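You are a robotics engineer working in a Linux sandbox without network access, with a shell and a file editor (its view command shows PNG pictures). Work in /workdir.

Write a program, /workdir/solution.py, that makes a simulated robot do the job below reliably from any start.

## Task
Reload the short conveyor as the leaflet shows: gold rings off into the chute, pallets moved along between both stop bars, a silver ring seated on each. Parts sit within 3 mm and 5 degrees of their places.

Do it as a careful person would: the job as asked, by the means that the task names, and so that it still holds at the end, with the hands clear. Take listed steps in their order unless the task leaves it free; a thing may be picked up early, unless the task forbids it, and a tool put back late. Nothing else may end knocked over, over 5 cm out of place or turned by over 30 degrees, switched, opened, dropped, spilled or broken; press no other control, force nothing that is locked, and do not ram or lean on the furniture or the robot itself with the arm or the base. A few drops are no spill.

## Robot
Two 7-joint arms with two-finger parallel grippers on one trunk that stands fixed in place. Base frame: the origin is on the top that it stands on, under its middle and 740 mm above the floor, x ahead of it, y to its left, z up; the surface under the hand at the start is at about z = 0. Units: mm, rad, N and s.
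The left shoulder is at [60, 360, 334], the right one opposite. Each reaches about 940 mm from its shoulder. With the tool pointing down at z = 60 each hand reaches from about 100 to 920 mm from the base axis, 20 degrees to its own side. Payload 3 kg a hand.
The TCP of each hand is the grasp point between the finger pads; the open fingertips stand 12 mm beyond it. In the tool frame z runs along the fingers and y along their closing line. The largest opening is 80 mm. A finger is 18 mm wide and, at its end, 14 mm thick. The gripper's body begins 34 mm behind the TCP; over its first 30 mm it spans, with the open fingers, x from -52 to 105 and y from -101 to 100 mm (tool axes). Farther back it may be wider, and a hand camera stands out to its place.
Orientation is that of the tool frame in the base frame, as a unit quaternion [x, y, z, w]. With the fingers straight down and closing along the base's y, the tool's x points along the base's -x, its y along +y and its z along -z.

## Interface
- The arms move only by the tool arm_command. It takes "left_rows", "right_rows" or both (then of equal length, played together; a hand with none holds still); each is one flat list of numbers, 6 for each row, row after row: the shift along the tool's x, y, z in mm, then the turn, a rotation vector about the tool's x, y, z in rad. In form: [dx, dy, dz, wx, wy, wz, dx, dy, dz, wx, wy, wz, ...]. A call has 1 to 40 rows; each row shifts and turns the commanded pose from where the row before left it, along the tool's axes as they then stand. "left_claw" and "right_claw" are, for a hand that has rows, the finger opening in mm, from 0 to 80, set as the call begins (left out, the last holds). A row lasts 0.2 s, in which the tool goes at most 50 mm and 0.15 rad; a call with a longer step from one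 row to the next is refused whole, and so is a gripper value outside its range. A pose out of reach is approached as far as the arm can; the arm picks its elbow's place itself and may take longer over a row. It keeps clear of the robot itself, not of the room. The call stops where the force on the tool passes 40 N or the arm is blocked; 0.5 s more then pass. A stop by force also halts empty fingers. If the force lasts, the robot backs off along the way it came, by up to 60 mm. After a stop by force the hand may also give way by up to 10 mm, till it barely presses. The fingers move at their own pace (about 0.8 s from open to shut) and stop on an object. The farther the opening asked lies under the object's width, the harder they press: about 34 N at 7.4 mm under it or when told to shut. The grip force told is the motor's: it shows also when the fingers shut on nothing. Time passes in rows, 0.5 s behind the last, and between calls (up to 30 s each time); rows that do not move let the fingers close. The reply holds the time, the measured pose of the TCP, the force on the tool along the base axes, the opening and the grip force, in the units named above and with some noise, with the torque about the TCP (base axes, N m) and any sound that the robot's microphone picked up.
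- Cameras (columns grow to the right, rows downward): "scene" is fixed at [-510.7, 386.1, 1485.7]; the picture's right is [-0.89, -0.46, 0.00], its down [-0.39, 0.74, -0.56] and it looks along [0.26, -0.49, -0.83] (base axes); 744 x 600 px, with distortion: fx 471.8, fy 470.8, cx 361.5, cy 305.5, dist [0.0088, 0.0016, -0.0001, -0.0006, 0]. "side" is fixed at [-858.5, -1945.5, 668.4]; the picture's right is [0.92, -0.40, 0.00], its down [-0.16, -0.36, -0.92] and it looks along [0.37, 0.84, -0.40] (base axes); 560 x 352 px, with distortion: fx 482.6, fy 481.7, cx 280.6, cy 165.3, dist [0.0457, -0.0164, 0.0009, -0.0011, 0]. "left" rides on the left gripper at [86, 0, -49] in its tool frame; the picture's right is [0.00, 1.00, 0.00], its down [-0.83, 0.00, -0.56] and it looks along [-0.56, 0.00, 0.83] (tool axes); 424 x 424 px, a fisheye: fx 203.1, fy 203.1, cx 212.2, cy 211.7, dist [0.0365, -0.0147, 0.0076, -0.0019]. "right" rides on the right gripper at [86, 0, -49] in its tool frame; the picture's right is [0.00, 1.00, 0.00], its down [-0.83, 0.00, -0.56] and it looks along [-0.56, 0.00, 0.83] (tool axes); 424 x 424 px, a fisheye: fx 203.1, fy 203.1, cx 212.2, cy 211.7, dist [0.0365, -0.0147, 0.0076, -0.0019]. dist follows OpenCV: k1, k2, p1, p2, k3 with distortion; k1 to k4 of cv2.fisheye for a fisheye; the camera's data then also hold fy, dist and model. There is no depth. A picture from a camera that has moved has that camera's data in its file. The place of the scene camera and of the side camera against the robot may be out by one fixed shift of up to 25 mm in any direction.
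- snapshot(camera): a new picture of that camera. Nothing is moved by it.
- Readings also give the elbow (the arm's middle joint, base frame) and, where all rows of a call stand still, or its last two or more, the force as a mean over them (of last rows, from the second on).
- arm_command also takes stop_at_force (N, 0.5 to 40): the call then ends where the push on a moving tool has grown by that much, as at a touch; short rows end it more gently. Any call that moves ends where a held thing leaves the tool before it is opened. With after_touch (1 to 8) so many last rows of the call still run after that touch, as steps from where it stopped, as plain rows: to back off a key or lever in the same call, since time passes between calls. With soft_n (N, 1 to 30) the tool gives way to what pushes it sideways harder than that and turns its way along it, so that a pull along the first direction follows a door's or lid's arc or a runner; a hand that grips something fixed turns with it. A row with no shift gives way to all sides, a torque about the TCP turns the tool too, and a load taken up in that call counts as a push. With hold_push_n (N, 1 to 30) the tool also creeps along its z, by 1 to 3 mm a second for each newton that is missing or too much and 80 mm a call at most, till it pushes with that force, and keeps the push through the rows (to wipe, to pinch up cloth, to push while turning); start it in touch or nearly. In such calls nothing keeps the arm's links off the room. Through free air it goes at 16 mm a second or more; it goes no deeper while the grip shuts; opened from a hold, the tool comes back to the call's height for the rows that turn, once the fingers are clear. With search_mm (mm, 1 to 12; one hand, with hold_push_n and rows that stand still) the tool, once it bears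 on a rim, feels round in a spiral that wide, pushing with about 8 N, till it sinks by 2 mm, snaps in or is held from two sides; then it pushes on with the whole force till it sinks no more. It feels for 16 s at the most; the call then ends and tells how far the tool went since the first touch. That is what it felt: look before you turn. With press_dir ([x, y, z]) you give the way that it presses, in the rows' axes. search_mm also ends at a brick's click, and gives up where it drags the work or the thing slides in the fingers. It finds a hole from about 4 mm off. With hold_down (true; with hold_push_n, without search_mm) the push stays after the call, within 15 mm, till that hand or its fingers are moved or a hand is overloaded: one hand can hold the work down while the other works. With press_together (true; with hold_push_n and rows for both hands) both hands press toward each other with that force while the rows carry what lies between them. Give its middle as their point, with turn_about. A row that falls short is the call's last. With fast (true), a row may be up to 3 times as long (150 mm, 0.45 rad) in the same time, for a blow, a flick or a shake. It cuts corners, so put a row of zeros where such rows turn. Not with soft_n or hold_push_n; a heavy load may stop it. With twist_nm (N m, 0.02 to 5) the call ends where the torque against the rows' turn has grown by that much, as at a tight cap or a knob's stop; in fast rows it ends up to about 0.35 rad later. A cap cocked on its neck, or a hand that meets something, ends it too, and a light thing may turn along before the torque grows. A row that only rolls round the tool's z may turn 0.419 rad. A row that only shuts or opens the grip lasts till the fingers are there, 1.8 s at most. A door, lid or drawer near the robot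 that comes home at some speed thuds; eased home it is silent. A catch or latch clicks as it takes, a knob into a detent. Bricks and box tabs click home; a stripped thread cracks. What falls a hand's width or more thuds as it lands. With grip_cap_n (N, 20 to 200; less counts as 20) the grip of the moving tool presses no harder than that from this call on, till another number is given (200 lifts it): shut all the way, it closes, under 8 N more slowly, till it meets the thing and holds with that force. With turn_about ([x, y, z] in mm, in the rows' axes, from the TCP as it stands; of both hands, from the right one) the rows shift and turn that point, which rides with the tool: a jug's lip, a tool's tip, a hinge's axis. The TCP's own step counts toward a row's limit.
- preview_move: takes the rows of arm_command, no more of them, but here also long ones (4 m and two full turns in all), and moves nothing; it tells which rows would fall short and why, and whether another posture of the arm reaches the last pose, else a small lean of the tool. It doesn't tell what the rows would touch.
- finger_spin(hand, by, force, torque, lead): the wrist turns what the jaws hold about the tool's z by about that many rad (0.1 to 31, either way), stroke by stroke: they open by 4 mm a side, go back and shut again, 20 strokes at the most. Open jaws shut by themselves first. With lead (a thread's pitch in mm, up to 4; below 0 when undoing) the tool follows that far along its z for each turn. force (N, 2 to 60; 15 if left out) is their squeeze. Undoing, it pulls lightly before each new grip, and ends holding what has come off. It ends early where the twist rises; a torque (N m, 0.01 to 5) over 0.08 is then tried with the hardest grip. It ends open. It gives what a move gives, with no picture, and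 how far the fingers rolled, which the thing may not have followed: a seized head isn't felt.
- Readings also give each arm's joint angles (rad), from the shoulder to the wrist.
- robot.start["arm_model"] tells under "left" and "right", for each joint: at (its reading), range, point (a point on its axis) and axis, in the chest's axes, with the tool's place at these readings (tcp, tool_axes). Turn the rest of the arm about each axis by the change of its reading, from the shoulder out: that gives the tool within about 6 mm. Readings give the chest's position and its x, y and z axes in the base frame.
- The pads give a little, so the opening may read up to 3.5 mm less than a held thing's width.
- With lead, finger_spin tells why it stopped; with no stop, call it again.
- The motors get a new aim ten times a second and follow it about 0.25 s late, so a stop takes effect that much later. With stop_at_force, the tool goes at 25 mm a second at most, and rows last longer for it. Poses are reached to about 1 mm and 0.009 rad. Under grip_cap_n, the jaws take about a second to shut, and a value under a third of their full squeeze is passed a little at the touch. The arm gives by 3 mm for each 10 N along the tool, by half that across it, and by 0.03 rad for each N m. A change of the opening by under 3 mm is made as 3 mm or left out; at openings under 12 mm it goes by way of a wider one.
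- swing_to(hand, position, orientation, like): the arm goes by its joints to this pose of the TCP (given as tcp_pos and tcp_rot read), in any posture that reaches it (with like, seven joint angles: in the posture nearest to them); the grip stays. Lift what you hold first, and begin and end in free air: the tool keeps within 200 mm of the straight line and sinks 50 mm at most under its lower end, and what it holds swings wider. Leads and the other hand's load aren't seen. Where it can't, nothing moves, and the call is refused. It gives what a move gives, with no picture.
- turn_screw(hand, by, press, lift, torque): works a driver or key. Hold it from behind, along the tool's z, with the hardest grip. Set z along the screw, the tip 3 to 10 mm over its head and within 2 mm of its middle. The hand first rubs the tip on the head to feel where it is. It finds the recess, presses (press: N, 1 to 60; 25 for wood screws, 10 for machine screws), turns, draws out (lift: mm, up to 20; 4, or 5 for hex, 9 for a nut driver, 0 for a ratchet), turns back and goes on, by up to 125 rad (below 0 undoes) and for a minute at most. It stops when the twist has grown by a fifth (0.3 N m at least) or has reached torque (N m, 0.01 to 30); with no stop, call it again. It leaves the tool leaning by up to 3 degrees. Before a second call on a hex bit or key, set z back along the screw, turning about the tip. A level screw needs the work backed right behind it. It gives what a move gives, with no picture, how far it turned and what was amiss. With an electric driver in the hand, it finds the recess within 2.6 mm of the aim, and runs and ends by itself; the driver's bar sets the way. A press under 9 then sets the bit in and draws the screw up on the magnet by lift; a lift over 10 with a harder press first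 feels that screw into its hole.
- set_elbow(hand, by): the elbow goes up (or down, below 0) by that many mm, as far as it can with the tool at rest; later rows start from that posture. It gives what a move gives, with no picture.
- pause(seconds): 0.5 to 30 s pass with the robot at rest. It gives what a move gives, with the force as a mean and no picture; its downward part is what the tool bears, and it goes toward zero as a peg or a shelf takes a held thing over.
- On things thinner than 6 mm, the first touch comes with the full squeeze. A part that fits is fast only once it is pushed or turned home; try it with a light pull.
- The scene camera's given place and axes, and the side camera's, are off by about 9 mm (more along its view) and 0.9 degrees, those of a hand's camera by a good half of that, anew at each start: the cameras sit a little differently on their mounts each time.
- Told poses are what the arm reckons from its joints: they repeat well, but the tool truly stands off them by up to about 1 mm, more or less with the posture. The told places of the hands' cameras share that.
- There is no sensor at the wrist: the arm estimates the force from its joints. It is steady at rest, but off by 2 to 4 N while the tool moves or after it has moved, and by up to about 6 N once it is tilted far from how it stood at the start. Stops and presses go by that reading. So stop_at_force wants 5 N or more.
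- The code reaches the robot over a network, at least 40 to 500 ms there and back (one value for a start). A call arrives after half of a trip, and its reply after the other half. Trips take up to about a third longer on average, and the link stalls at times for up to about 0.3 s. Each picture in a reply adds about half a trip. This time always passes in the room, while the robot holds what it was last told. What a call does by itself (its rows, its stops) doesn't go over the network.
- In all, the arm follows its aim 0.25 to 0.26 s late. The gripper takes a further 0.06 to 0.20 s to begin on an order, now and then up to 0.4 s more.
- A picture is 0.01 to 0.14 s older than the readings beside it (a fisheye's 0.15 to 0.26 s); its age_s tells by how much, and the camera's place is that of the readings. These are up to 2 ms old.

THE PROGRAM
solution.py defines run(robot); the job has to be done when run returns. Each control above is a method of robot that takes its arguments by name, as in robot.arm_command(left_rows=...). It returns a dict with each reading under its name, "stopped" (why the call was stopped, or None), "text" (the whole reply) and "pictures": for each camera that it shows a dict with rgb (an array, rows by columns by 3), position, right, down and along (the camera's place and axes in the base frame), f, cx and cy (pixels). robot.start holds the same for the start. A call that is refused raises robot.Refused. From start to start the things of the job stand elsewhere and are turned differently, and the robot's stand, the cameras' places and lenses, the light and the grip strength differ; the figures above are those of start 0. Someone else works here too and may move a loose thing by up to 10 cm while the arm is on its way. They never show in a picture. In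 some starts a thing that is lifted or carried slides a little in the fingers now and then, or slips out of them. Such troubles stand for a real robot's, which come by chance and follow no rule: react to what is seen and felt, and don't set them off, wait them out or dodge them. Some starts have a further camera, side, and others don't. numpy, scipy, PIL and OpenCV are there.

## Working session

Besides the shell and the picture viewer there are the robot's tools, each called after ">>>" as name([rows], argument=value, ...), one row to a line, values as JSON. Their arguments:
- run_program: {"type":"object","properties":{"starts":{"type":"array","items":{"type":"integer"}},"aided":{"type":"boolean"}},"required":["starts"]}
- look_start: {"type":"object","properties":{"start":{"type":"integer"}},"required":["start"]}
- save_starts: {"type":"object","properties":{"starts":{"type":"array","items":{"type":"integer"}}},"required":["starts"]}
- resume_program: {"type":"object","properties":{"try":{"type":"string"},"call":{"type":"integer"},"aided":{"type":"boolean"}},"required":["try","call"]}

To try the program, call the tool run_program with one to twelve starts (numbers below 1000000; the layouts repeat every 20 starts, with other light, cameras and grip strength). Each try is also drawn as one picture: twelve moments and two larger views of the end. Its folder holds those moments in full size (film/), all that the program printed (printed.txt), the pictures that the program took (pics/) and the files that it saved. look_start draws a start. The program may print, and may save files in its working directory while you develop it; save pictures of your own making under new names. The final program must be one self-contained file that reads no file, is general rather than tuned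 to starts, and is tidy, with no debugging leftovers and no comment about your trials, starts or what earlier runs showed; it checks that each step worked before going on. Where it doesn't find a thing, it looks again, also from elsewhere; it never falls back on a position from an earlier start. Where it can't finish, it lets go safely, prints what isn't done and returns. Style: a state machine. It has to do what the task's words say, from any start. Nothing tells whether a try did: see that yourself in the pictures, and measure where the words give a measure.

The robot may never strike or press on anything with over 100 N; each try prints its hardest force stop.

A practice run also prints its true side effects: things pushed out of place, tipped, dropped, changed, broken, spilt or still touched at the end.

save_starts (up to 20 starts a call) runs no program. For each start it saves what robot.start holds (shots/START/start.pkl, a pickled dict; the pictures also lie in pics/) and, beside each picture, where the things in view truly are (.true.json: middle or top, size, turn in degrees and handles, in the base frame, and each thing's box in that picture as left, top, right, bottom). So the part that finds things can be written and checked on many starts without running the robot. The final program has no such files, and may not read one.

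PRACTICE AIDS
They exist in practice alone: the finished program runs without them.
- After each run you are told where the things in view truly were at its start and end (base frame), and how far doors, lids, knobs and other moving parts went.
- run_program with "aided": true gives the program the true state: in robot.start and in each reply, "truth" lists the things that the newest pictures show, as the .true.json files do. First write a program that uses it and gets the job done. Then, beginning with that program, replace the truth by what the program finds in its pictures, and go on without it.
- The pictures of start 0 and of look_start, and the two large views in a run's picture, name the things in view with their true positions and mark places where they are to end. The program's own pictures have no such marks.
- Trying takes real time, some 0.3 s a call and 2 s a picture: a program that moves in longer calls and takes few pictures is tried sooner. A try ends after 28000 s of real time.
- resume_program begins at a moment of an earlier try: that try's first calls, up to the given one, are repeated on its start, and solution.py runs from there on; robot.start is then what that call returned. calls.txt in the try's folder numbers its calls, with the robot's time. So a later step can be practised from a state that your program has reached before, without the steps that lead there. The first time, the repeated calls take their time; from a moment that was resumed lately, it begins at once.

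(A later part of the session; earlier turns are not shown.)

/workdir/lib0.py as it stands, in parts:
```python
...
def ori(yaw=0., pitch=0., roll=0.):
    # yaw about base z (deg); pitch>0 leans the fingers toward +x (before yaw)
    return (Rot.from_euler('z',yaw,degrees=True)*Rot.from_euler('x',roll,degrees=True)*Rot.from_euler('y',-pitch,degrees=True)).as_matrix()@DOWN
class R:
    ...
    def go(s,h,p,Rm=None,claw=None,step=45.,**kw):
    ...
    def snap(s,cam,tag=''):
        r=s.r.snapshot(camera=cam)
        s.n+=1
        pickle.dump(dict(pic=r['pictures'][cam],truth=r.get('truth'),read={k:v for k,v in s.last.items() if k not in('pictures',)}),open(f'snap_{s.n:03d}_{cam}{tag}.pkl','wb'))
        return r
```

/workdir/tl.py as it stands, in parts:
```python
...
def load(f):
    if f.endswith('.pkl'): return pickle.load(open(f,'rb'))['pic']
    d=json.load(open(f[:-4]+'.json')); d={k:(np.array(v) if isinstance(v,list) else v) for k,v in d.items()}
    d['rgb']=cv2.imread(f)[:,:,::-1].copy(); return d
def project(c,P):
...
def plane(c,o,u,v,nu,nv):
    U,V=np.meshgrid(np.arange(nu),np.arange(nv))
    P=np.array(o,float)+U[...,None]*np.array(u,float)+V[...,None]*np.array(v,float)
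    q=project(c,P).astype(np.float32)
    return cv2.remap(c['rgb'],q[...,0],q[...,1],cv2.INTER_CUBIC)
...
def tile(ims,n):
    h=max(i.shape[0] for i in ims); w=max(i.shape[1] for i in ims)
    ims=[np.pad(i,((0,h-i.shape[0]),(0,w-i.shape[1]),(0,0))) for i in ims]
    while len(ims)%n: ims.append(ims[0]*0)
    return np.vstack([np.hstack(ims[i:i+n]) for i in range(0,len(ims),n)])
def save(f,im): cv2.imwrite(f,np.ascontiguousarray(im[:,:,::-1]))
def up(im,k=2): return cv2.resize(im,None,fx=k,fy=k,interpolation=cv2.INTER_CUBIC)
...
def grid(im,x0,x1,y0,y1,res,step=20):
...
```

```bash
cd /workdir; cat >> lib0.py <<'E'
    def view(s,h,target,dist,yaw,pitch,off=0,tag=''):
        # camera at dist from target; off: degrees the target lies from the optical axis, away from the fingers
        Rm=ori(yaw,pitch); a=np.radians(34.2-off)
        d=Rm@np.array([-np.sin(a),0,np.cos(a)])
        p=np.array(target,float)-d*dist-Rm@np.array([86.,0,-49])
        s.go(h,p,Rm); 
        s.r.pause(seconds=0.5)
        return s.snap(h,tag)
E
cat > body.py <<'E'
def run(robot):
    s=R(robot)
    s.go('right',[450,-200,300],ori())
    s.go('left',[450,330,330],ori())
    Rm=ori(0,54); 
    for q in ([582,-97,49],[582,7,49],[590,-97,62]):
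        cam=np.array(q)+74*np.array([-.81,0,.59])
        p=cam-Rm@np.array([86.,0,-49])
        s.go('right',p+[-50,0,60],Rm); s.go('right',p+[0,0,0 if q[1]<0 else 15],Rm); s.snap('right'); s.go('right',p+[-50,0,60],Rm)
    s.go('right',[450,-200,300],ori())
    for T in ([340,-270,55],[350,0,55]):
        for yaw,pitch,dist in ((0,0,200),(0,-30,170),(50,-10,190),(90,-10,200),(-50,-10,190),(-90,-10,200),(0,0,260)):
            s.view('right',T,dist+(30 if T[1]>-100 else 0),yaw,pitch,10)
    s.go('right',[450,-300,300],ori())
    for T in ([430,330,60],[350,80,55]):
        for yaw,pitch,dist in ((0,0,230),(0,-30,190),(50,-10,220),(90,-10,220),(-50,-10,220),(-90,-10,220),(0,0,280)):
            s.view('left',T,dist,yaw,pitch,10)
    s.go('left',[450,330,250],ori())
    for y in (230,320,410):
        s.go('left',[480,y,130],ori(0,-10)); s.snap('left')
    s.go('left',[450,330,250],ori())
E
cat lib0.py body.py > solution.py
```

```text
(no output)
```

>>> run_program(starts=[1], aided=true)

```text
start 1: the program ran to its end; ended at 150 s after 108 calls; force stops 0; side effects: none; picture: runs/004_start1/film.png
truly, at the start (base frame, mm): gold hub ring middle [308.0, 175.0, 98.0], turned 180.0 degrees; small pallet middle [308.0, 175.0, 71.0], turned -90.0 degrees; silver hub ring middle [455.0, -126.0, 15.0], turned -179.0 degrees; gold hub ring middle [308.0, 285.0, 98.0], turned 180.0 degrees; small pallet middle [308.0, 285.0, 71.0], turned -90.0 degrees; silver hub ring middle [456.0, -216.0, 15.0], turned -179.0 degrees; gold hub ring middle [308.0, 395.0, 98.0], turned 180.0 degrees; small pallet middle [308.0, 395.0, 71.0], turned -90.0 degrees; silver hub ring middle [458.0, -306.0, 15.0], turned -179.0 degrees; red stop bar middle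 [468.0, 118.0, 24.0], turned -90.0 degrees; yellow stop bar middle [468.0, 62.0, 24.0], turned -90.0 degrees; conveyor leaflet middle [642.0, 60.0, 133.0], turned -90.0 degrees; blank tray middle [456.0, -216.0, 6.0], turned -89.0 degrees
truly, at the end (base frame, mm): gold hub ring middle [308.0, 175.0, 98.0], turned 180.0 degrees; small pallet middle [308.0, 175.0, 71.0], turned -90.0 degrees; silver hub ring middle [455.0, -126.0, 15.0], turned -179.0 degrees; gold hub ring middle [308.0, 285.0, 98.0], turned 180.0 degrees; small pallet middle [308.0, 285.0, 71.0], turned -90.0 degrees; silver hub ring middle [456.0, -216.0, 15.0], turned -179.0 degrees; gold hub ring middle [308.0, 395.0, 98.0], turned 180.0 degrees; small pallet middle [308.0, 395.0, 71.0], turned -90.0 degrees; silver hub ring middle [458.0, -306.0, 15.0], turned -179.0 degrees; red stop bar middle [468.0, 118.0, 24.0], turned -90.0 degrees; yellow stop bar middle [468.0, 62.0, 24.0], turned -90.0 degrees; blank tray middle [456.0, -216.0, 6.0], turned -89.0 degrees; accordion spring middle [362.0, -419.0, 15.0], turned -90.0 degrees; accordion spring middle [318.0, -419.0, 15.0], turned -90.0 degrees; accordion spring middle [362.0, -463.0, 15.0], turned -90.0 degrees; conveyor leaflet middle [649.0, 61.0, 133.0], turned -89.0 degrees
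0.9, -1.8] w 80.0 None [] t 71.8
go right [317.1   0.  270.5] -> [320.   -5.8 268.6] aerr [0.014 0.004 0.158] F [-0.4, 1.7, -1.0] w 80.0 None [] t 76.8
go right [ 450 -300  300] -> [ 498.7 -282.2  292.6] aerr [0.016 0.006 0.156] F [-0.4, 0.6, 0.1] w 80.0 None [] t 81.1
go left [421.7 330.  220.8] -> [421.4 329.7 221. ] aerr [ 0.     0.    -0.002] F [0.0, 1.8, -0.2] w 80.0 None [] t 82.5
go left [499.2 330.  163.6] -> [499.6 330.4 163.9] aerr [-0.001  0.003 -0.004] F [2.0, 0.8, 0.6] w 80.0 None [] t 85.8
go left [444.3 347.  210.1] -> [443.9 347.8 210.5] aerr [-0.    -0.005  0.002] F [1.9, 2.1, 0.6] w 80.0 None [] t 90.0
go left [430.  352.2 210.1] -> [429.8 352.5 210.2] aerr [0.002 0.    0.004] F [0.5, -0.1, -1.2] w 80.0 None [] t 93.6
go left [444.3 313.  210.1] -> [444.4 313.8 210.5] aerr [-0.002  0.001  0.   ] F [0.1, 2.3, -1.7] w 80.0 None [] t 99.7
go left [430.  307.8 210.1] -> [430.  308.3 210.1] aerr [-0.     0.004 -0.001] F [2.3, 1.4, -2.2] w 80.0 None [] t 103.2
go left [401.2 330.  266.4] -> [400.9 330.8 266.9] aerr [0.004 0.    0.006] F [2.7, 0.6, -2.0] w 80.0 None [] t 108.1
go left [341.7  80.  215.8] -> [341.2  80.  215.1] aerr [0.008 0.    0.   ] F [-0.8, 0.8, -2.2] w 80.0 None [] t 111.8
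go left [419.2  80.  158.6] -> [419.8  79.8 158.1] aerr [ 0.003  0.005 -0.003] F [1.5, 2.0, -2.8] w 80.0 None [] t 115.2
go left [364.3  97.  205.1] -> [364.9  97.  204.7] aerr [ 0.003 -0.003  0.004] F [2.1, 2.1, -1.8] w 80.0 None [] t 119.2
go left [350.  102.2 205.1] -> [350.4 102.5 204.4] aerr [0.003 0.002 0.004] F [0.4, 0.8, -1.7] w 80.0 None [] t 122.8
go left [364.3  63.  205.1] -> [364.8  62.8 204.7] aerr [0.002 0.003 0.   ] F [0.5, 1.5, -1.3] w 80.0 None [] t 129.0
go left [350.   57.8 205.1] -> [350.1  57.6 204.4] aerr [ 0.003  0.002 -0.006] F [1.8, 2.2, 1.3] w 80.0 None [] t 132.5
go left [321.2  80.  261.4] -> [321.8  80.4 261.4] aerr [ 0.002 -0.002  0.006] F [0.4, 2.5, -2.6] w 80.0 None [] t 137.5
go left [450 330 250] -> [449.6 330.8 250.5] aerr [0. 0. 0.] F [1.8, 0.6, -1.3] w 80.0 None [] t 141.4
go left [480 230 130] -> [480.4 230.3 130.2] aerr [ 0.    -0.     0.002] F [1.7, 1.4, -0.9] w 80.0 None [] t 143.2
go left [480 320 130] -> [480.4 320.1 131. ] aerr [0.    0.002 0.002] F [1.5, 1.4, -1.0] w 80.0 None [] t 145.6
go left [480 410 130] -> [480.4 410.7 131.1] aerr [-0.004  0.002  0.   ] F [1.6, 0.8, -1.9] w 80.0 None [] t 147.2
go left [450 330 250] -> [451.  330.2 250.5] aerr [0.006 0.002 0.002] F [0.9, 2.0, -1.3] w 80.0 None [] t 150.1
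```

```bash
cd /workdir; head -28 runs/004_start1/printed.txt | cut -c1-170; python3 - <<'E'
from tl import *
fs=sorted(glob.glob('runs/004_start1/snap*.pkl'))
L=[load(f) for f in fs]
for f in fs[:6]:
    t=pickle.load(open(f,'rb'))['truth']
    print([x['centre'] for x in t if 'leaf' in x['name']])
save('v/a.png',tile([up(L[i]['rgb'][::-1,::-1][100:380],3) for i in (0,1)],1))
save('v/b.png',tile([L[i]['rgb'][::-1,::-1] for i in range(3,len(L))][:16],4))
E
```

```text
go right [ 450 -200  300] -> [ 450.  -200.2  299.8] aerr [ 0.002 -0.002 -0.002] F [0.9, 1.4, -0.1] w 80.0 None [] t 1.6
go left [450 330 330] -> [449.2 329.7 329.9] aerr [-0.002 -0.002 -0.002] F [1.7, 1.7, -0.2] w 80.0 None [] t 2.8
go right [562.3 -97.  193.4] -> [562.4 -97.5 193.6] aerr [ 0.002  0.002 -0.004] F [-0.9, 0.9, 0.0] w 80.0 None [] t 6.2
go right [612.3 -97.  133.4] -> [611.6 -97.3 133.7] aerr [ 0.004 -0.    -0.003] F [-0.7, 1.6, 2.2] w 80.0 None [] t 7.4
go right [562.3 -97.  193.4] -> [562.2 -98.  192.7] aerr [ 0.001  0.002 -0.002] F [-0.5, 0.0, -1.1] w 80.0 None [] t 9.1
go right [562.3   7.  193.4] -> [562.3   7.1 193.1] aerr [ 0.     0.002 -0.004] F [-0.8, -1.1, -1.0] w 80.0 None [] t 10.6
go right [612.3   7.  148.4] -> [612.4   7.1 149.1] aerr [ 0.     0.002 -0.004] F [-1.3, 0.6, 1.3] w 80.0 None [] t 11.8
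go right [562.3   7.  193.4] -> [562.2   6.9 192.9] aerr [ 0.001  0.002 -0.002] F [0.8, 2.0, 1.4] w 80.0 None [] t 13.4
go right [570.3 -97.  206.4] -> [570.  -97.3 206.8] aerr [0.002 0.002 0.001] F [-1.3, 0.3, -0.7] w 80.0 None [] t 14.8
go right [620.3 -97.  146.4] -> [620.5 -97.3 146.7] aerr [ 0.002 -0.    -0.004] F [-3.2, 0.1, 3.0] w 80.0 None [] t 16.0
go right [570.3 -97.  206.4] -> [570.3 -97.6 206.5] aerr [ 0.003  0.002 -0.001] F [-1.0, 0.1, -1.4] w 80.0 None [] t 17.6
go right [ 450 -200  300] -> [ 450.  -199.9  300.1] aerr [ 0.004 -0.008  0.004] F [0.3, -0.6, -0.1] w 80.0 None [] t 19.9
go right [ 344.  -270.   188.4] -> [ 343.8 -270.3  188.6] aerr [ 0.004 -0.008  0.004] F [1.2, 1.7, -0.5] w 80.0 None [] t 21.4
go right [ 407.2 -270.   138.7] -> [ 407.9 -270.1  138.7] aerr [-0.004 -0.002  0.001] F [1.0, 0.1, -0.5] w 80.0 None [] t 24.9
go right [ 359.  -247.3  176. ] -> [ 359.2 -247.6  176.3] aerr [ 0.001  0.003 -0.   ] F [-0.4, 0.5, -0.2] w 80.0 None [] t 28.8
go right [ 340.  -242.9  185.7] -> [ 340.4 -242.9  186. ] aerr [-0.003  0.001 -0.   ] F [0.3, 1.7, 1.1] w 80.0 None [] t 32.3
go right [ 359.  -292.7  176. ] -> [ 359.3 -292.8  176.5] aerr [-0.001  0.003 -0.004] F [-1.5, -0.2, -2.4] w 80.0 None [] t 38.4
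go right [ 340.  -297.1  185.7] -> [ 340.6 -297.5  186.3] aerr [-0.     0.002 -0.004] F [-0.4, -0.4, -0.3] w 80.0 None [] t 42.2
go right [ 319.4 -270.   243.2] -> [ 319.4 -269.7  244. ] aerr [-0.004 -0.002  0.004] F [-0.3, 0.4, -1.5] w 80.0 None [] t 47.2
go right [341.7   0.  215.8] -> [341.8   1.  216.6] aerr [-0.008  0.     0.   ] F [-0.4, 1.1, 0.5] w 80.0 None [] t 51.1
go right [420.2   0.  168.5] -> [420.3   0.8 169. ] aerr [0.001 0.002 0.002] F [-0.4, -2.2, 0.7] w 80.0 None [] t 54.5
go right [364.3  17.  205.1] -> [364.7  17.  206.2] aerr [ 0.001 -0.002  0.004] F [1.6, 0.3, -0.3] w 80.0 None [] t 58.4
go right [350.   19.8 214.8] -> [350.4  20.  215.6] aerr [ 0.003  0.001 -0.002] F [0.2, -0.2, 1.4] w 80.0 None [] t 62.0
go right [364.3 -17.  205.1] -> [364.9 -16.5 205.9] aerr [ 0.005 -0.002 -0.007] F [-0.8, 0.3, 0.9] w 80.0 None [] t 68.1
go right [350.  -19.8 214.8] -> [355.7 -19.4 211.9] aerr [0.014 0.008 0.154] F [-1.6, 0.9, -1.8] w 80.0 None [] t 71.8
go right [317.1   0.  270.5] -> [320.   -5.8 268.6] aerr [0.014 0.004 0.158] F [-0.4, 1.7, -1.0] w 80.0 None [] t 76.8
go right [ 450 -300  300] -> [ 498.7 -282.2  292.6] aerr [0.016 0.006 0.156] F [-0.4, 0.6, 0.1] w 80.0 None [] t 81.1
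go left [421.7 330.  220.8] -> [421.4 329.7 221. ] aerr [ 0.     0.    -0.002] F [0.0, 1.8, -0.2] w 80.0 None [] t 82.5
[[648.0, 60.0, 133.0]]
[[648.0, 60.0, 133.0]]
[[649.0, 61.0, 133.0]]
[]
[]
[]
```

View /workdir/v/a.png

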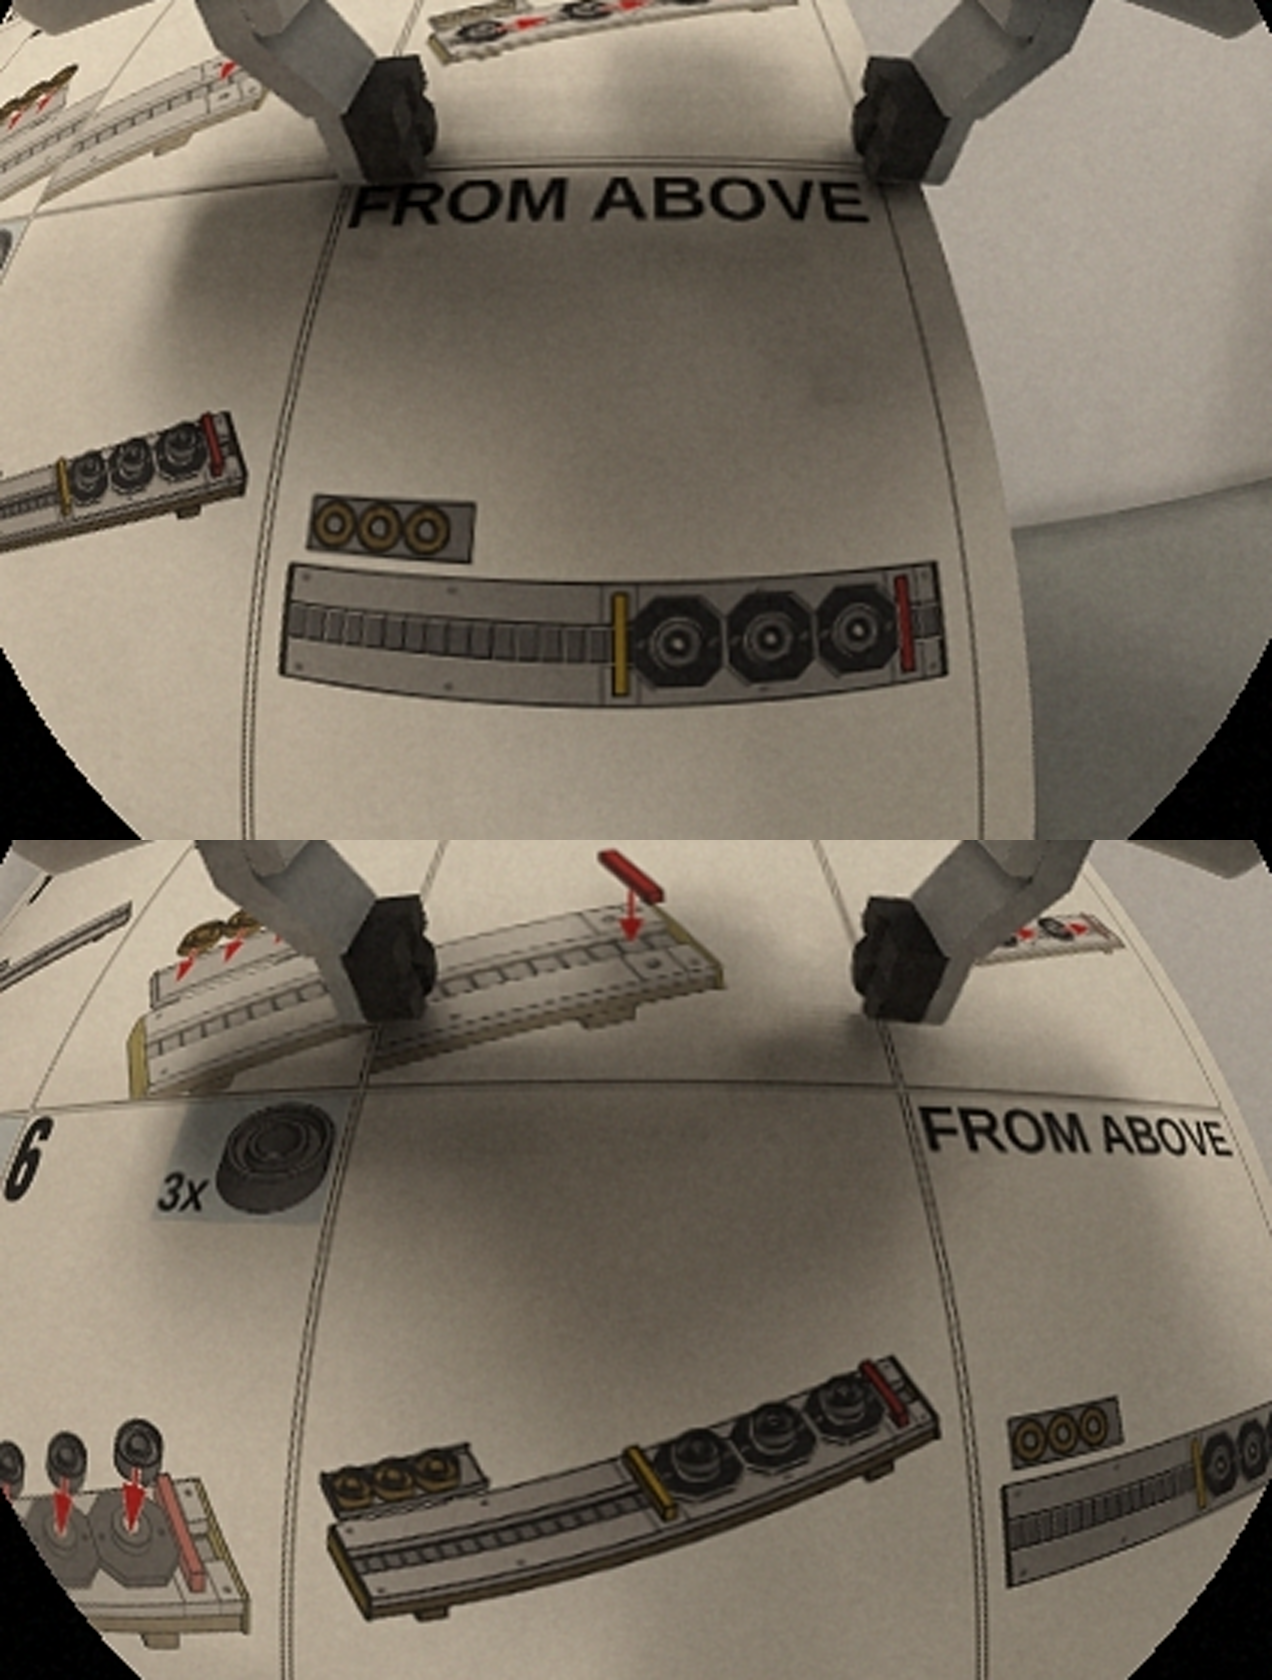

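```bash
cd /workdir; cat > cal0.py <<'E'
from tl import *
from scipy.optimize import least_squares
from scipy.spatial.transform import Rotation as Rot
def corr(c,m):
    A=np.array([c['right'],c['down'],c['along']]).T
    u,_,vt=np.linalg.svd(A); A=u@vt
    d=dict(c); d['position']=c['position']+A@m[:3]; B=A@Rot.from_rotvec(m[3:]).as_matrix()
    d['right'],d['down'],d['along']=B.T; return d
def hole(c,p,R=14,res=.25):
    n=int(2*R/res)+1
    q=project(c,p)
    if not(np.hypot(q[0]-212,q[1]-212)<225 and 10<q[0]<414 and 10<q[1]<414): return None
    g=plane(c,[p[0]-R,p[1]-R,p[2]],[res,0,0],[0,res,0],n,n).astype(np.float32).mean(2)
    g=np.log(g+5)
    a=cv2.GaussianBlur(g,(0,0),2.5/res); i=np.unravel_index(a.argmin(),a.shape)
    yy,xx=np.mgrid[:n,:n]; r=np.hypot(xx-i[1],yy-i[0])*res
    ring=g[(r>7)&(r<9)]
    if len(ring)<500 or ring.std()>.15 or ring.mean()-a[i]<.5: return None
    G=np.exp(g); bg=np.exp(np.median(ring)); lo=G[r<2].mean()
    w=np.clip((bg*.8-G)/(bg*.8-lo-.3*(bg-lo)),0,1)*(r<7)
    cx,cy=(w*xx).sum()/w.sum(),(w*yy).sum()/w.sum()
    return project(c,np.array([p[0]-R+cx*res,p[1]-R+cy*res,p[2]]))
def calib(L,H,m=None):
    m=np.zeros(6) if m is None else m; H=np.array(H,float)
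    for it in range(3):
        obs=[(i,j,hole(corr(c,m),h)) for i,c in enumerate(L) for j,h in enumerate(H)]
        obs=[o for o in obs if o[2] is not None]
        def f(x):
            C=[corr(c,x[:6]) for c in L]; P=x[6:].reshape(-1,3)
            return np.r_[np.concatenate([project(C[i],P[j])-q for i,j,q in obs]),(P-H).ravel()*.001]
        r=least_squares(f,np.r_[m,H.ravel()],loss='soft_l1',f_scale=.5,x_scale=np.r_[1,1,1,.005,.005,.005,np.ones(H.size)])
        m=r.x[:6];H=r.x[6:].reshape(-1,3)
    e=r.fun[:2*len(obs)].reshape(-1,2)
    print(len(obs),'rms',np.sqrt((e**2).mean()),np.round(m,4)); print(np.round(H,2))
    for (i,j,q),ee in zip(obs,e): print((i,j),np.round(ee,1),end=' ')
    print()
    return m,H
if __name__=='__main__':
    H=[[354,43,56],[262,43,56],[354,-288,56],[262,-288,56]]
    M={}
    for h in('right','left'):
        fs=sorted(glob.glob(f'runs/00[34]_start1/snap*{h}.pkl'))
        L=[load(f) for f in fs]
        M[h],_=calib(L,H)
    pickle.dump(M,open('M1.pkl','wb'))
E
python3 cal0.py
```

```text
56 rms 0.16223861222168676 [ 1.6605e+00  5.3551e+00 -8.3695e+00  9.9000e-03  5.4000e-03  1.0000e-03]
[[ 353.54   46.64   58.46]
 [ 261.57   46.66   58.9 ]
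 [ 353.5  -285.86   58.3 ]
 [ 261.71 -285.75   58.84]]
(6, 0) [0.2 0. ] (6, 1) [ 0.1 -0.3] (6, 2) [0.1 0. ] (7, 0) [-0.1 -0.1] (7, 1) [-0.1 -0.1] (7, 2) [ 0.2 -0. ] (7, 3) [-0.  -0.2] (8, 0) [-0.2 -0. ] (8, 1) [-0.1  0.2] (8, 2) [0.  0.1] (8, 3) [ 0.  -0.1] (9, 0) [-0.2  0.2] (9, 1) [0.1 0.2] (9, 2) [-0.2  0.2] (9, 3) [-0. -0.] (13, 2) [0.1 0.1] (13, 3) [-0.1 -0.1] (14, 2) [-0.4 -0.4] (14, 3) [-0.2  0.2] (15, 1) [-0.2  0.2] (15, 2) [-0.2  0.2] (15, 3) [-0.1 -0.1] (16, 0) [0.2 0.1] (16, 1) [0. 0.] (16, 2) [0.1 0.2] (16, 3) [-0.  0.] (17, 2) [-0.2  0.2] (17, 3) [ 0.  -0.3] (18, 2) [-0.1 -0.2] (18, 3) [ 0.1 -0.4] (19, 0) [-0.1 -0.1] (19, 1) [-0.   0.2] (19, 2) [ 0.2 -0.2] (19, 3) [ 0.3 -0.2] (20, 0) [-0.   0.2] (20, 1) [0. 0.] (20, 2) [-0. -0.] (21, 0) [ 0.1 -0.1] (21, 1) [-0.1  0.1] (21, 2) [0.1 0. ] (21, 3) [-0.1  0. ] (22, 0) [0.3 0.2] (22, 1) [-0. -0.] (23, 0) [0.2 0.2] (23, 1) [ 0.  -0.1] (24, 0) [0.2 0.1] (24, 1) [-0.3 -0.2] (24, 3) [0.2 0.3] (25, 0) [0.1 0.2] (25, 1) [ 0.1 -0. ] (25, 2) [0.5 0. ] (25, 3) [0.2 0.2] (26, 0) [-0.3 -0. ] (26, 1) [-0.  -0.1] (26, 2) [-0.1 -0.1] (26, 3) [-0.3 -0. ] 
29 rms 0.20238363586332392 [ 3.1996e+00  1.8717e+00 -3.0570e-01  6.3000e-03  3.8000e-03 -2.9000e-03]
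[[ 353.29   47.25   59.23]
 [ 261.5    47.27   59.65]
 [ 354.45 -288.63   57.13]
 [ 262.   -288.     56.  ]]
(4, 0) [-0.4  0. ] (4, 1) [-0.5  0.2] (5, 0) [ 0.2 -0.3] (5, 1) [ 0.1 -0.3] (6, 0) [ 0.3 -0.2] (6, 1) [ 0.3 -0.1] (7, 0) [ 0.3 -0.3] (7, 1) [ 0.3 -0.1] (9, 0) [-0. -0.] (10, 0) [ 0.  -0.1] (13, 0) [0.3 0. ] (13, 1) [0.2 0.2] (14, 0) [0.3 0.1] (14, 1) [0.2 0.2] (15, 0) [-0.1 -0.2] (16, 0) [-0.2 -0. ] (16, 1) [-0.3 -0.3] (17, 0) [-0.3  0.2] (17, 1) [-0.2  0.3] (18, 0) [-0.1  0.3] (18, 1) [-0.1  0.1] (19, 0) [-0.1 -0. ] (19, 1) [-0.  0.] (20, 0) [-0.2  0.2] (20, 1) [-0.1 -0.1] (21, 0) [-0.1  0.1] (21, 1) [ 0.  -0.1] (22, 0) [0.3 0.1] (22, 1) [0.  0.1] 
```

```bash
cd /workdir; python3 - <<'E'
from cal0 import *
M=pickle.load(open('M1.pkl','rb'))
fs=sorted(glob.glob('runs/004_start1/snap*left.pkl'))
L=[corr(load(f),M['left']) for f in fs]
print(len(L)); 
for c in L: print(np.round(c['position']))
b=(380,490,190,450,.25)
save('v/a.png',tile([grid(top(L[i],60,*b),*b,10*2) for i in (14,15,16)],1))
save('v/b.png',tile([up(L[i]['rgb'][::-1,::-1],1.8) for i in (14,16,3,5)],2))
E
```

```text
17
[336. 333. 272.]
[450. 334. 250.]
[393. 293. 275.]
[426. 278. 275.]
[398. 373. 275.]
[432. 383. 275.]
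[316. 334. 317.]
[256.  83. 266.]
[371.  83. 245.]
[313.  42. 269.]
[346.  28. 269.]
[319. 122. 270.]
[353. 132. 269.]
[236.  83. 312.]
[405. 233. 194.]
[405. 323. 196.]
[405. 414. 196.]
```

View /workdir/v/a.png

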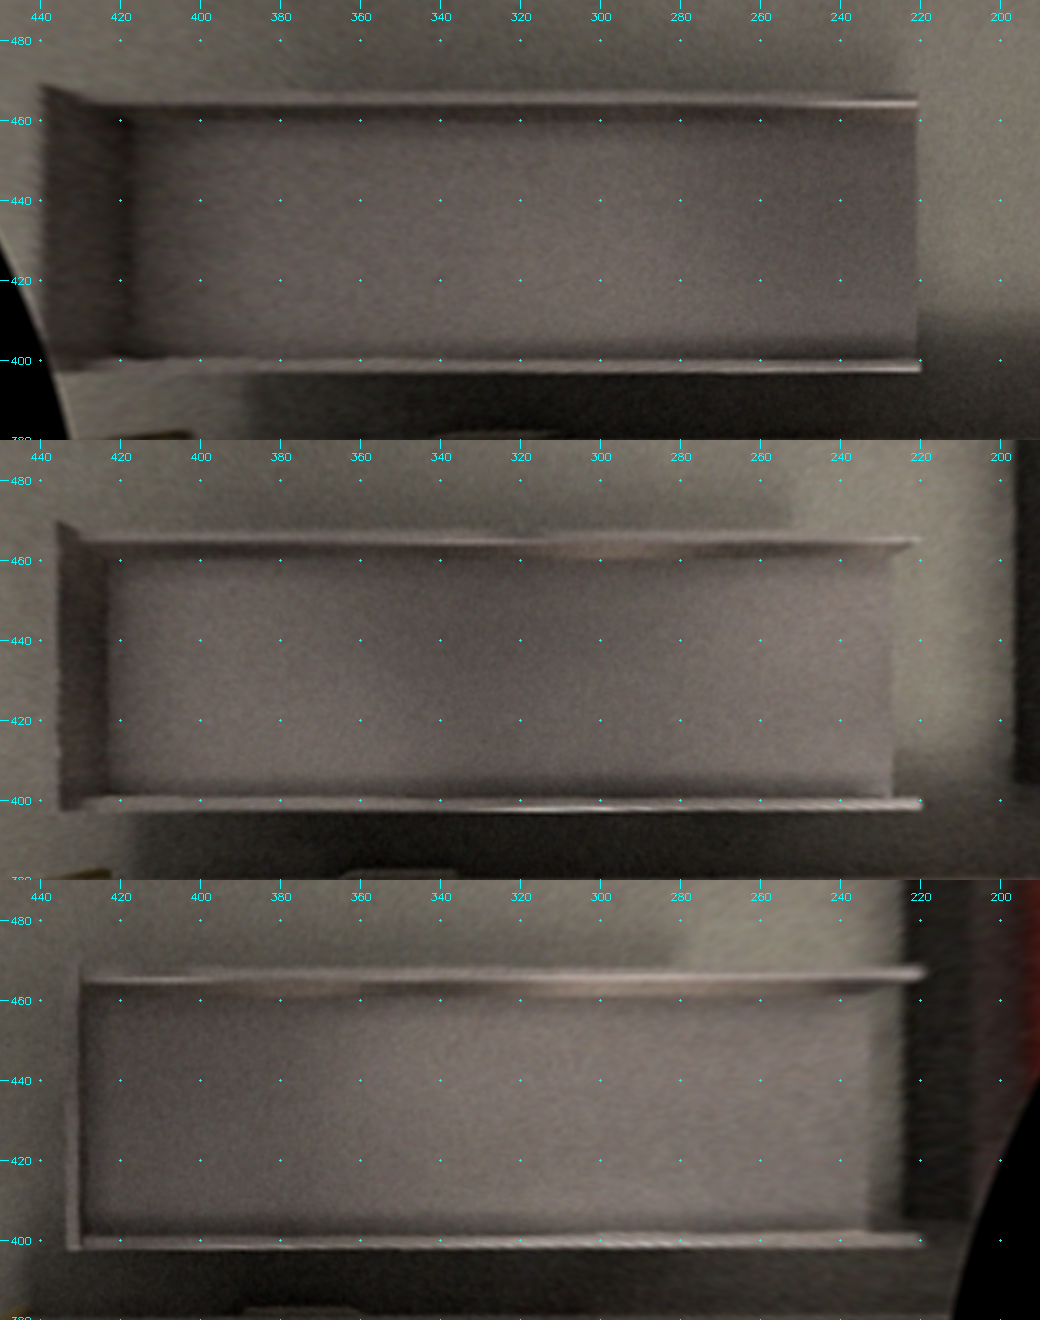

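View /workdir/v/b.png

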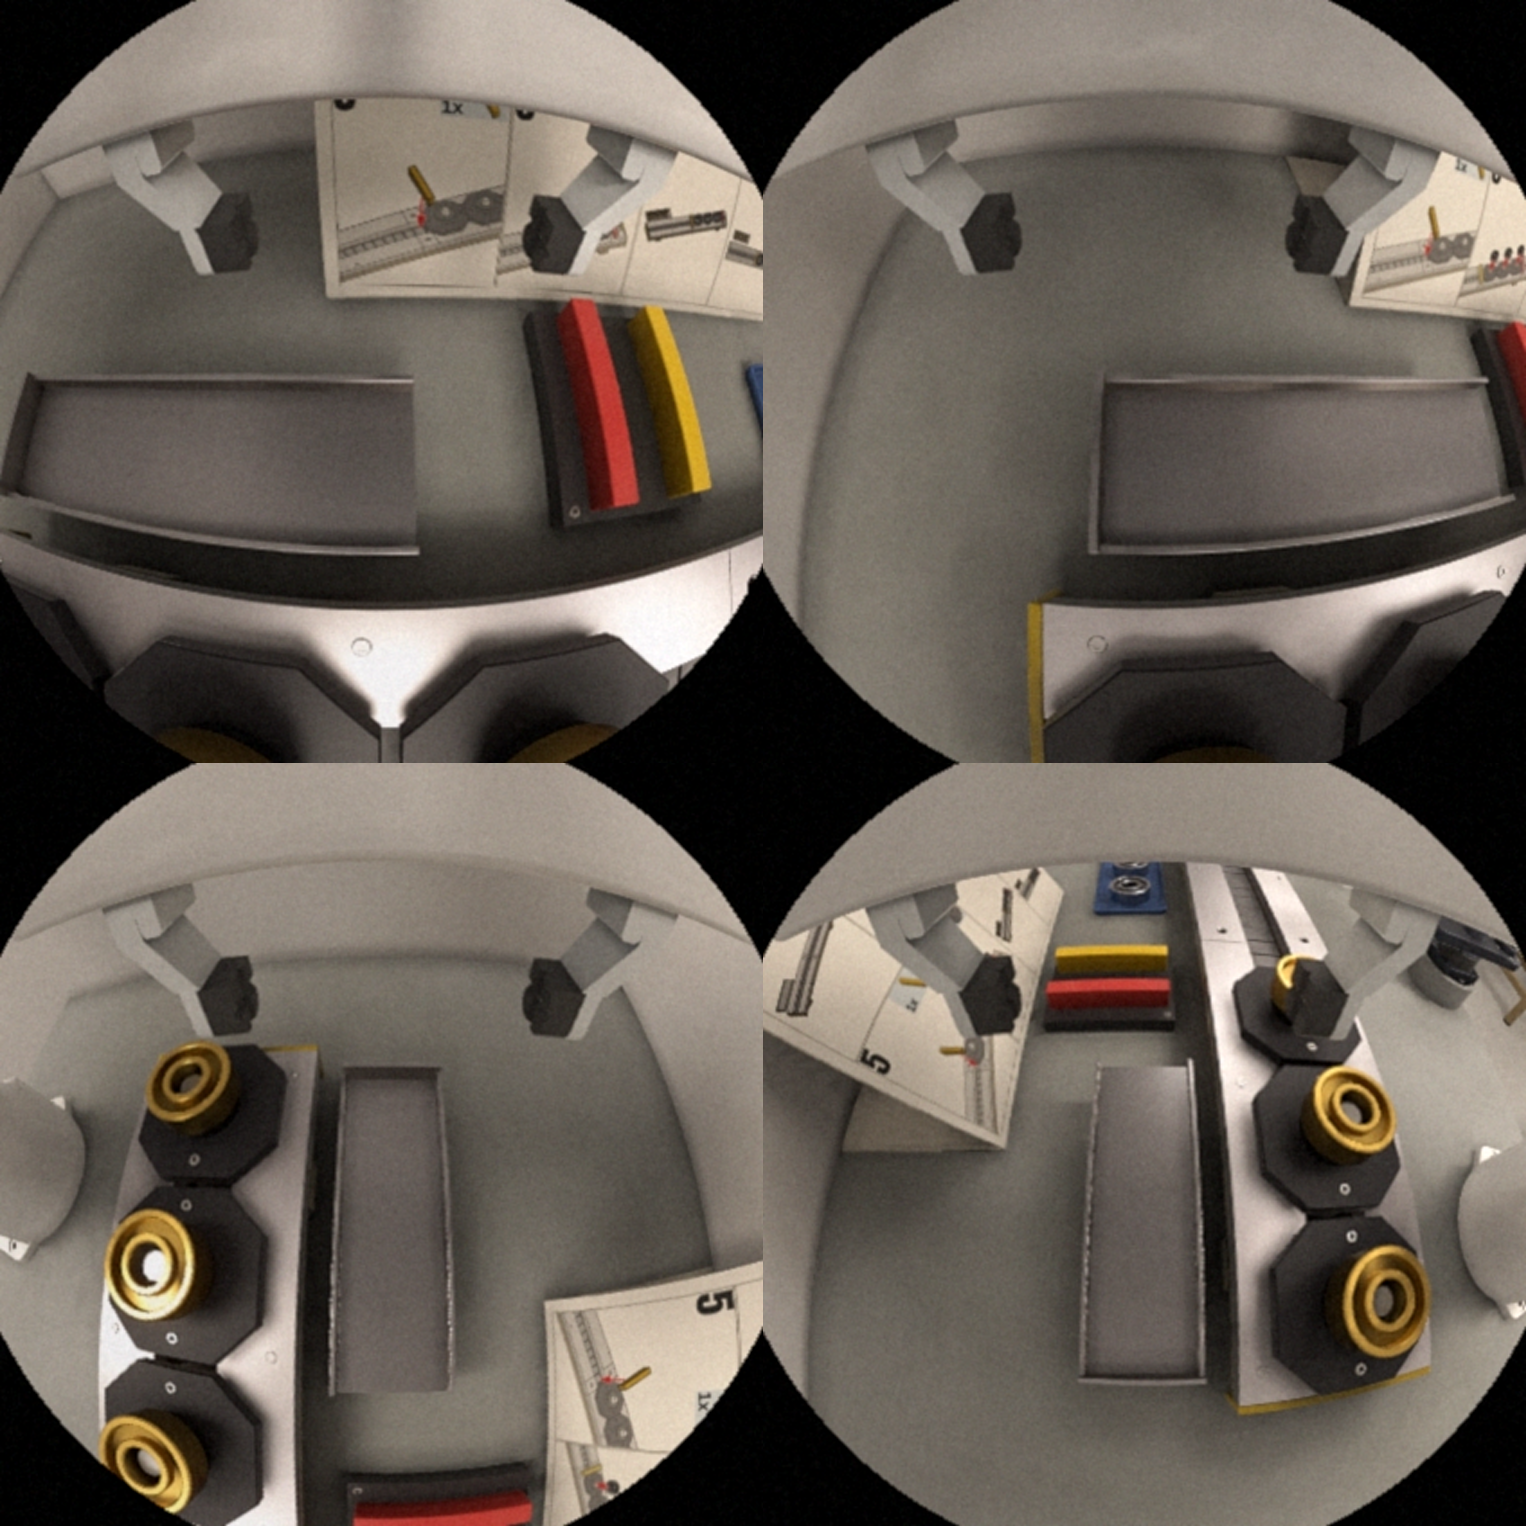

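```bash
cd /workdir; python3 - <<'E'
from cal0 import *
M=pickle.load(open('M1.pkl','rb'))
fs=sorted(glob.glob('runs/004_start1/snap*right.pkl'))
L=[corr(load(f),M['right']) for f in fs]
out=[]
for i in (0,2):
    c=L[i]
    # pinhole rectification facing the leaflet
    n=np.array([.81,0,-.59]); v=np.array([-.59,0,-.81]); u=np.array([0,-1,0.])
    r=.07
    o=c['position']+n*68-u*52-v*(12 if i==0 else 0)
    im=plane(c,o,u*r,v*r,1500,520)
    out.append(im)
save('v/a.png',np.vstack(out))
np.save('v/leaf.npy',np.array(out))
E
```

```text
(no output)
```

View /workdir/v/a.png

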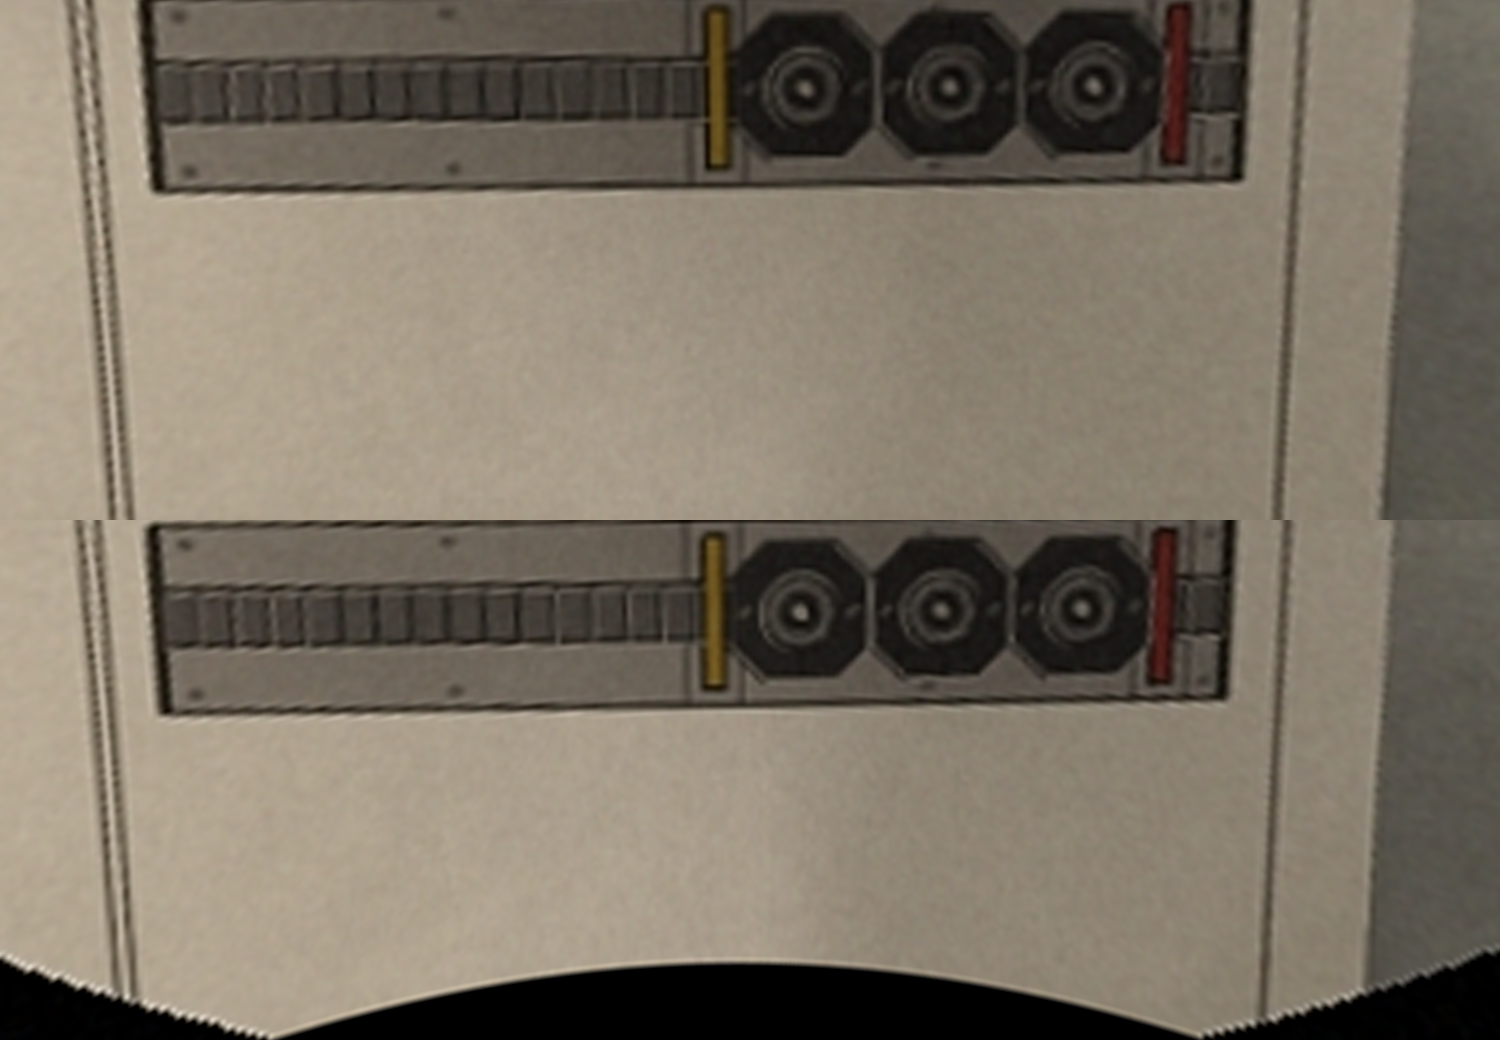

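```bash
cd /workdir; python3 - <<'E'
from cal0 import *
M=pickle.load(open('M1.pkl','rb'))
fs=sorted(glob.glob('runs/004_start1/snap*right.pkl'))
L=[corr(load(f),M['right']) for f in fs]
out=[]
for i in (0,2):
    c=L[i]
    a=np.radians(65)
    n=np.array([np.sin(a),0,-np.cos(a)]); v=np.array([-np.cos(a),0,-np.sin(a)]); u=np.array([0,-1,0.])
    r=.06
    o=c['position']+n*68-u*43-v*(17 if i==0 else 5)
    im=plane(c,o,u*r,v*r,1500,520)
    out.append(im)
save('v/a.png',np.vstack(out))
np.save('v/leaf.npy',np.array(out))
R3=[corr(load(f),M['right']) for f in sorted(glob.glob('runs/003_start1/snap*right.pkl'))]
L3=[corr(load(f),M['left']) for f in sorted(glob.glob('runs/003_start1/snap*left.pkl'))]
ims=[]
for c,y in ((R3[9],-250),(R3[6],60),(L3[4],350)):
    b=(230,390,y-130,y+130,.25*1.0)
    ims.append(grid(top(c,60,*b),*b))
save('v/b.png',tile(ims,1))
E
```

```text
(no output)
```

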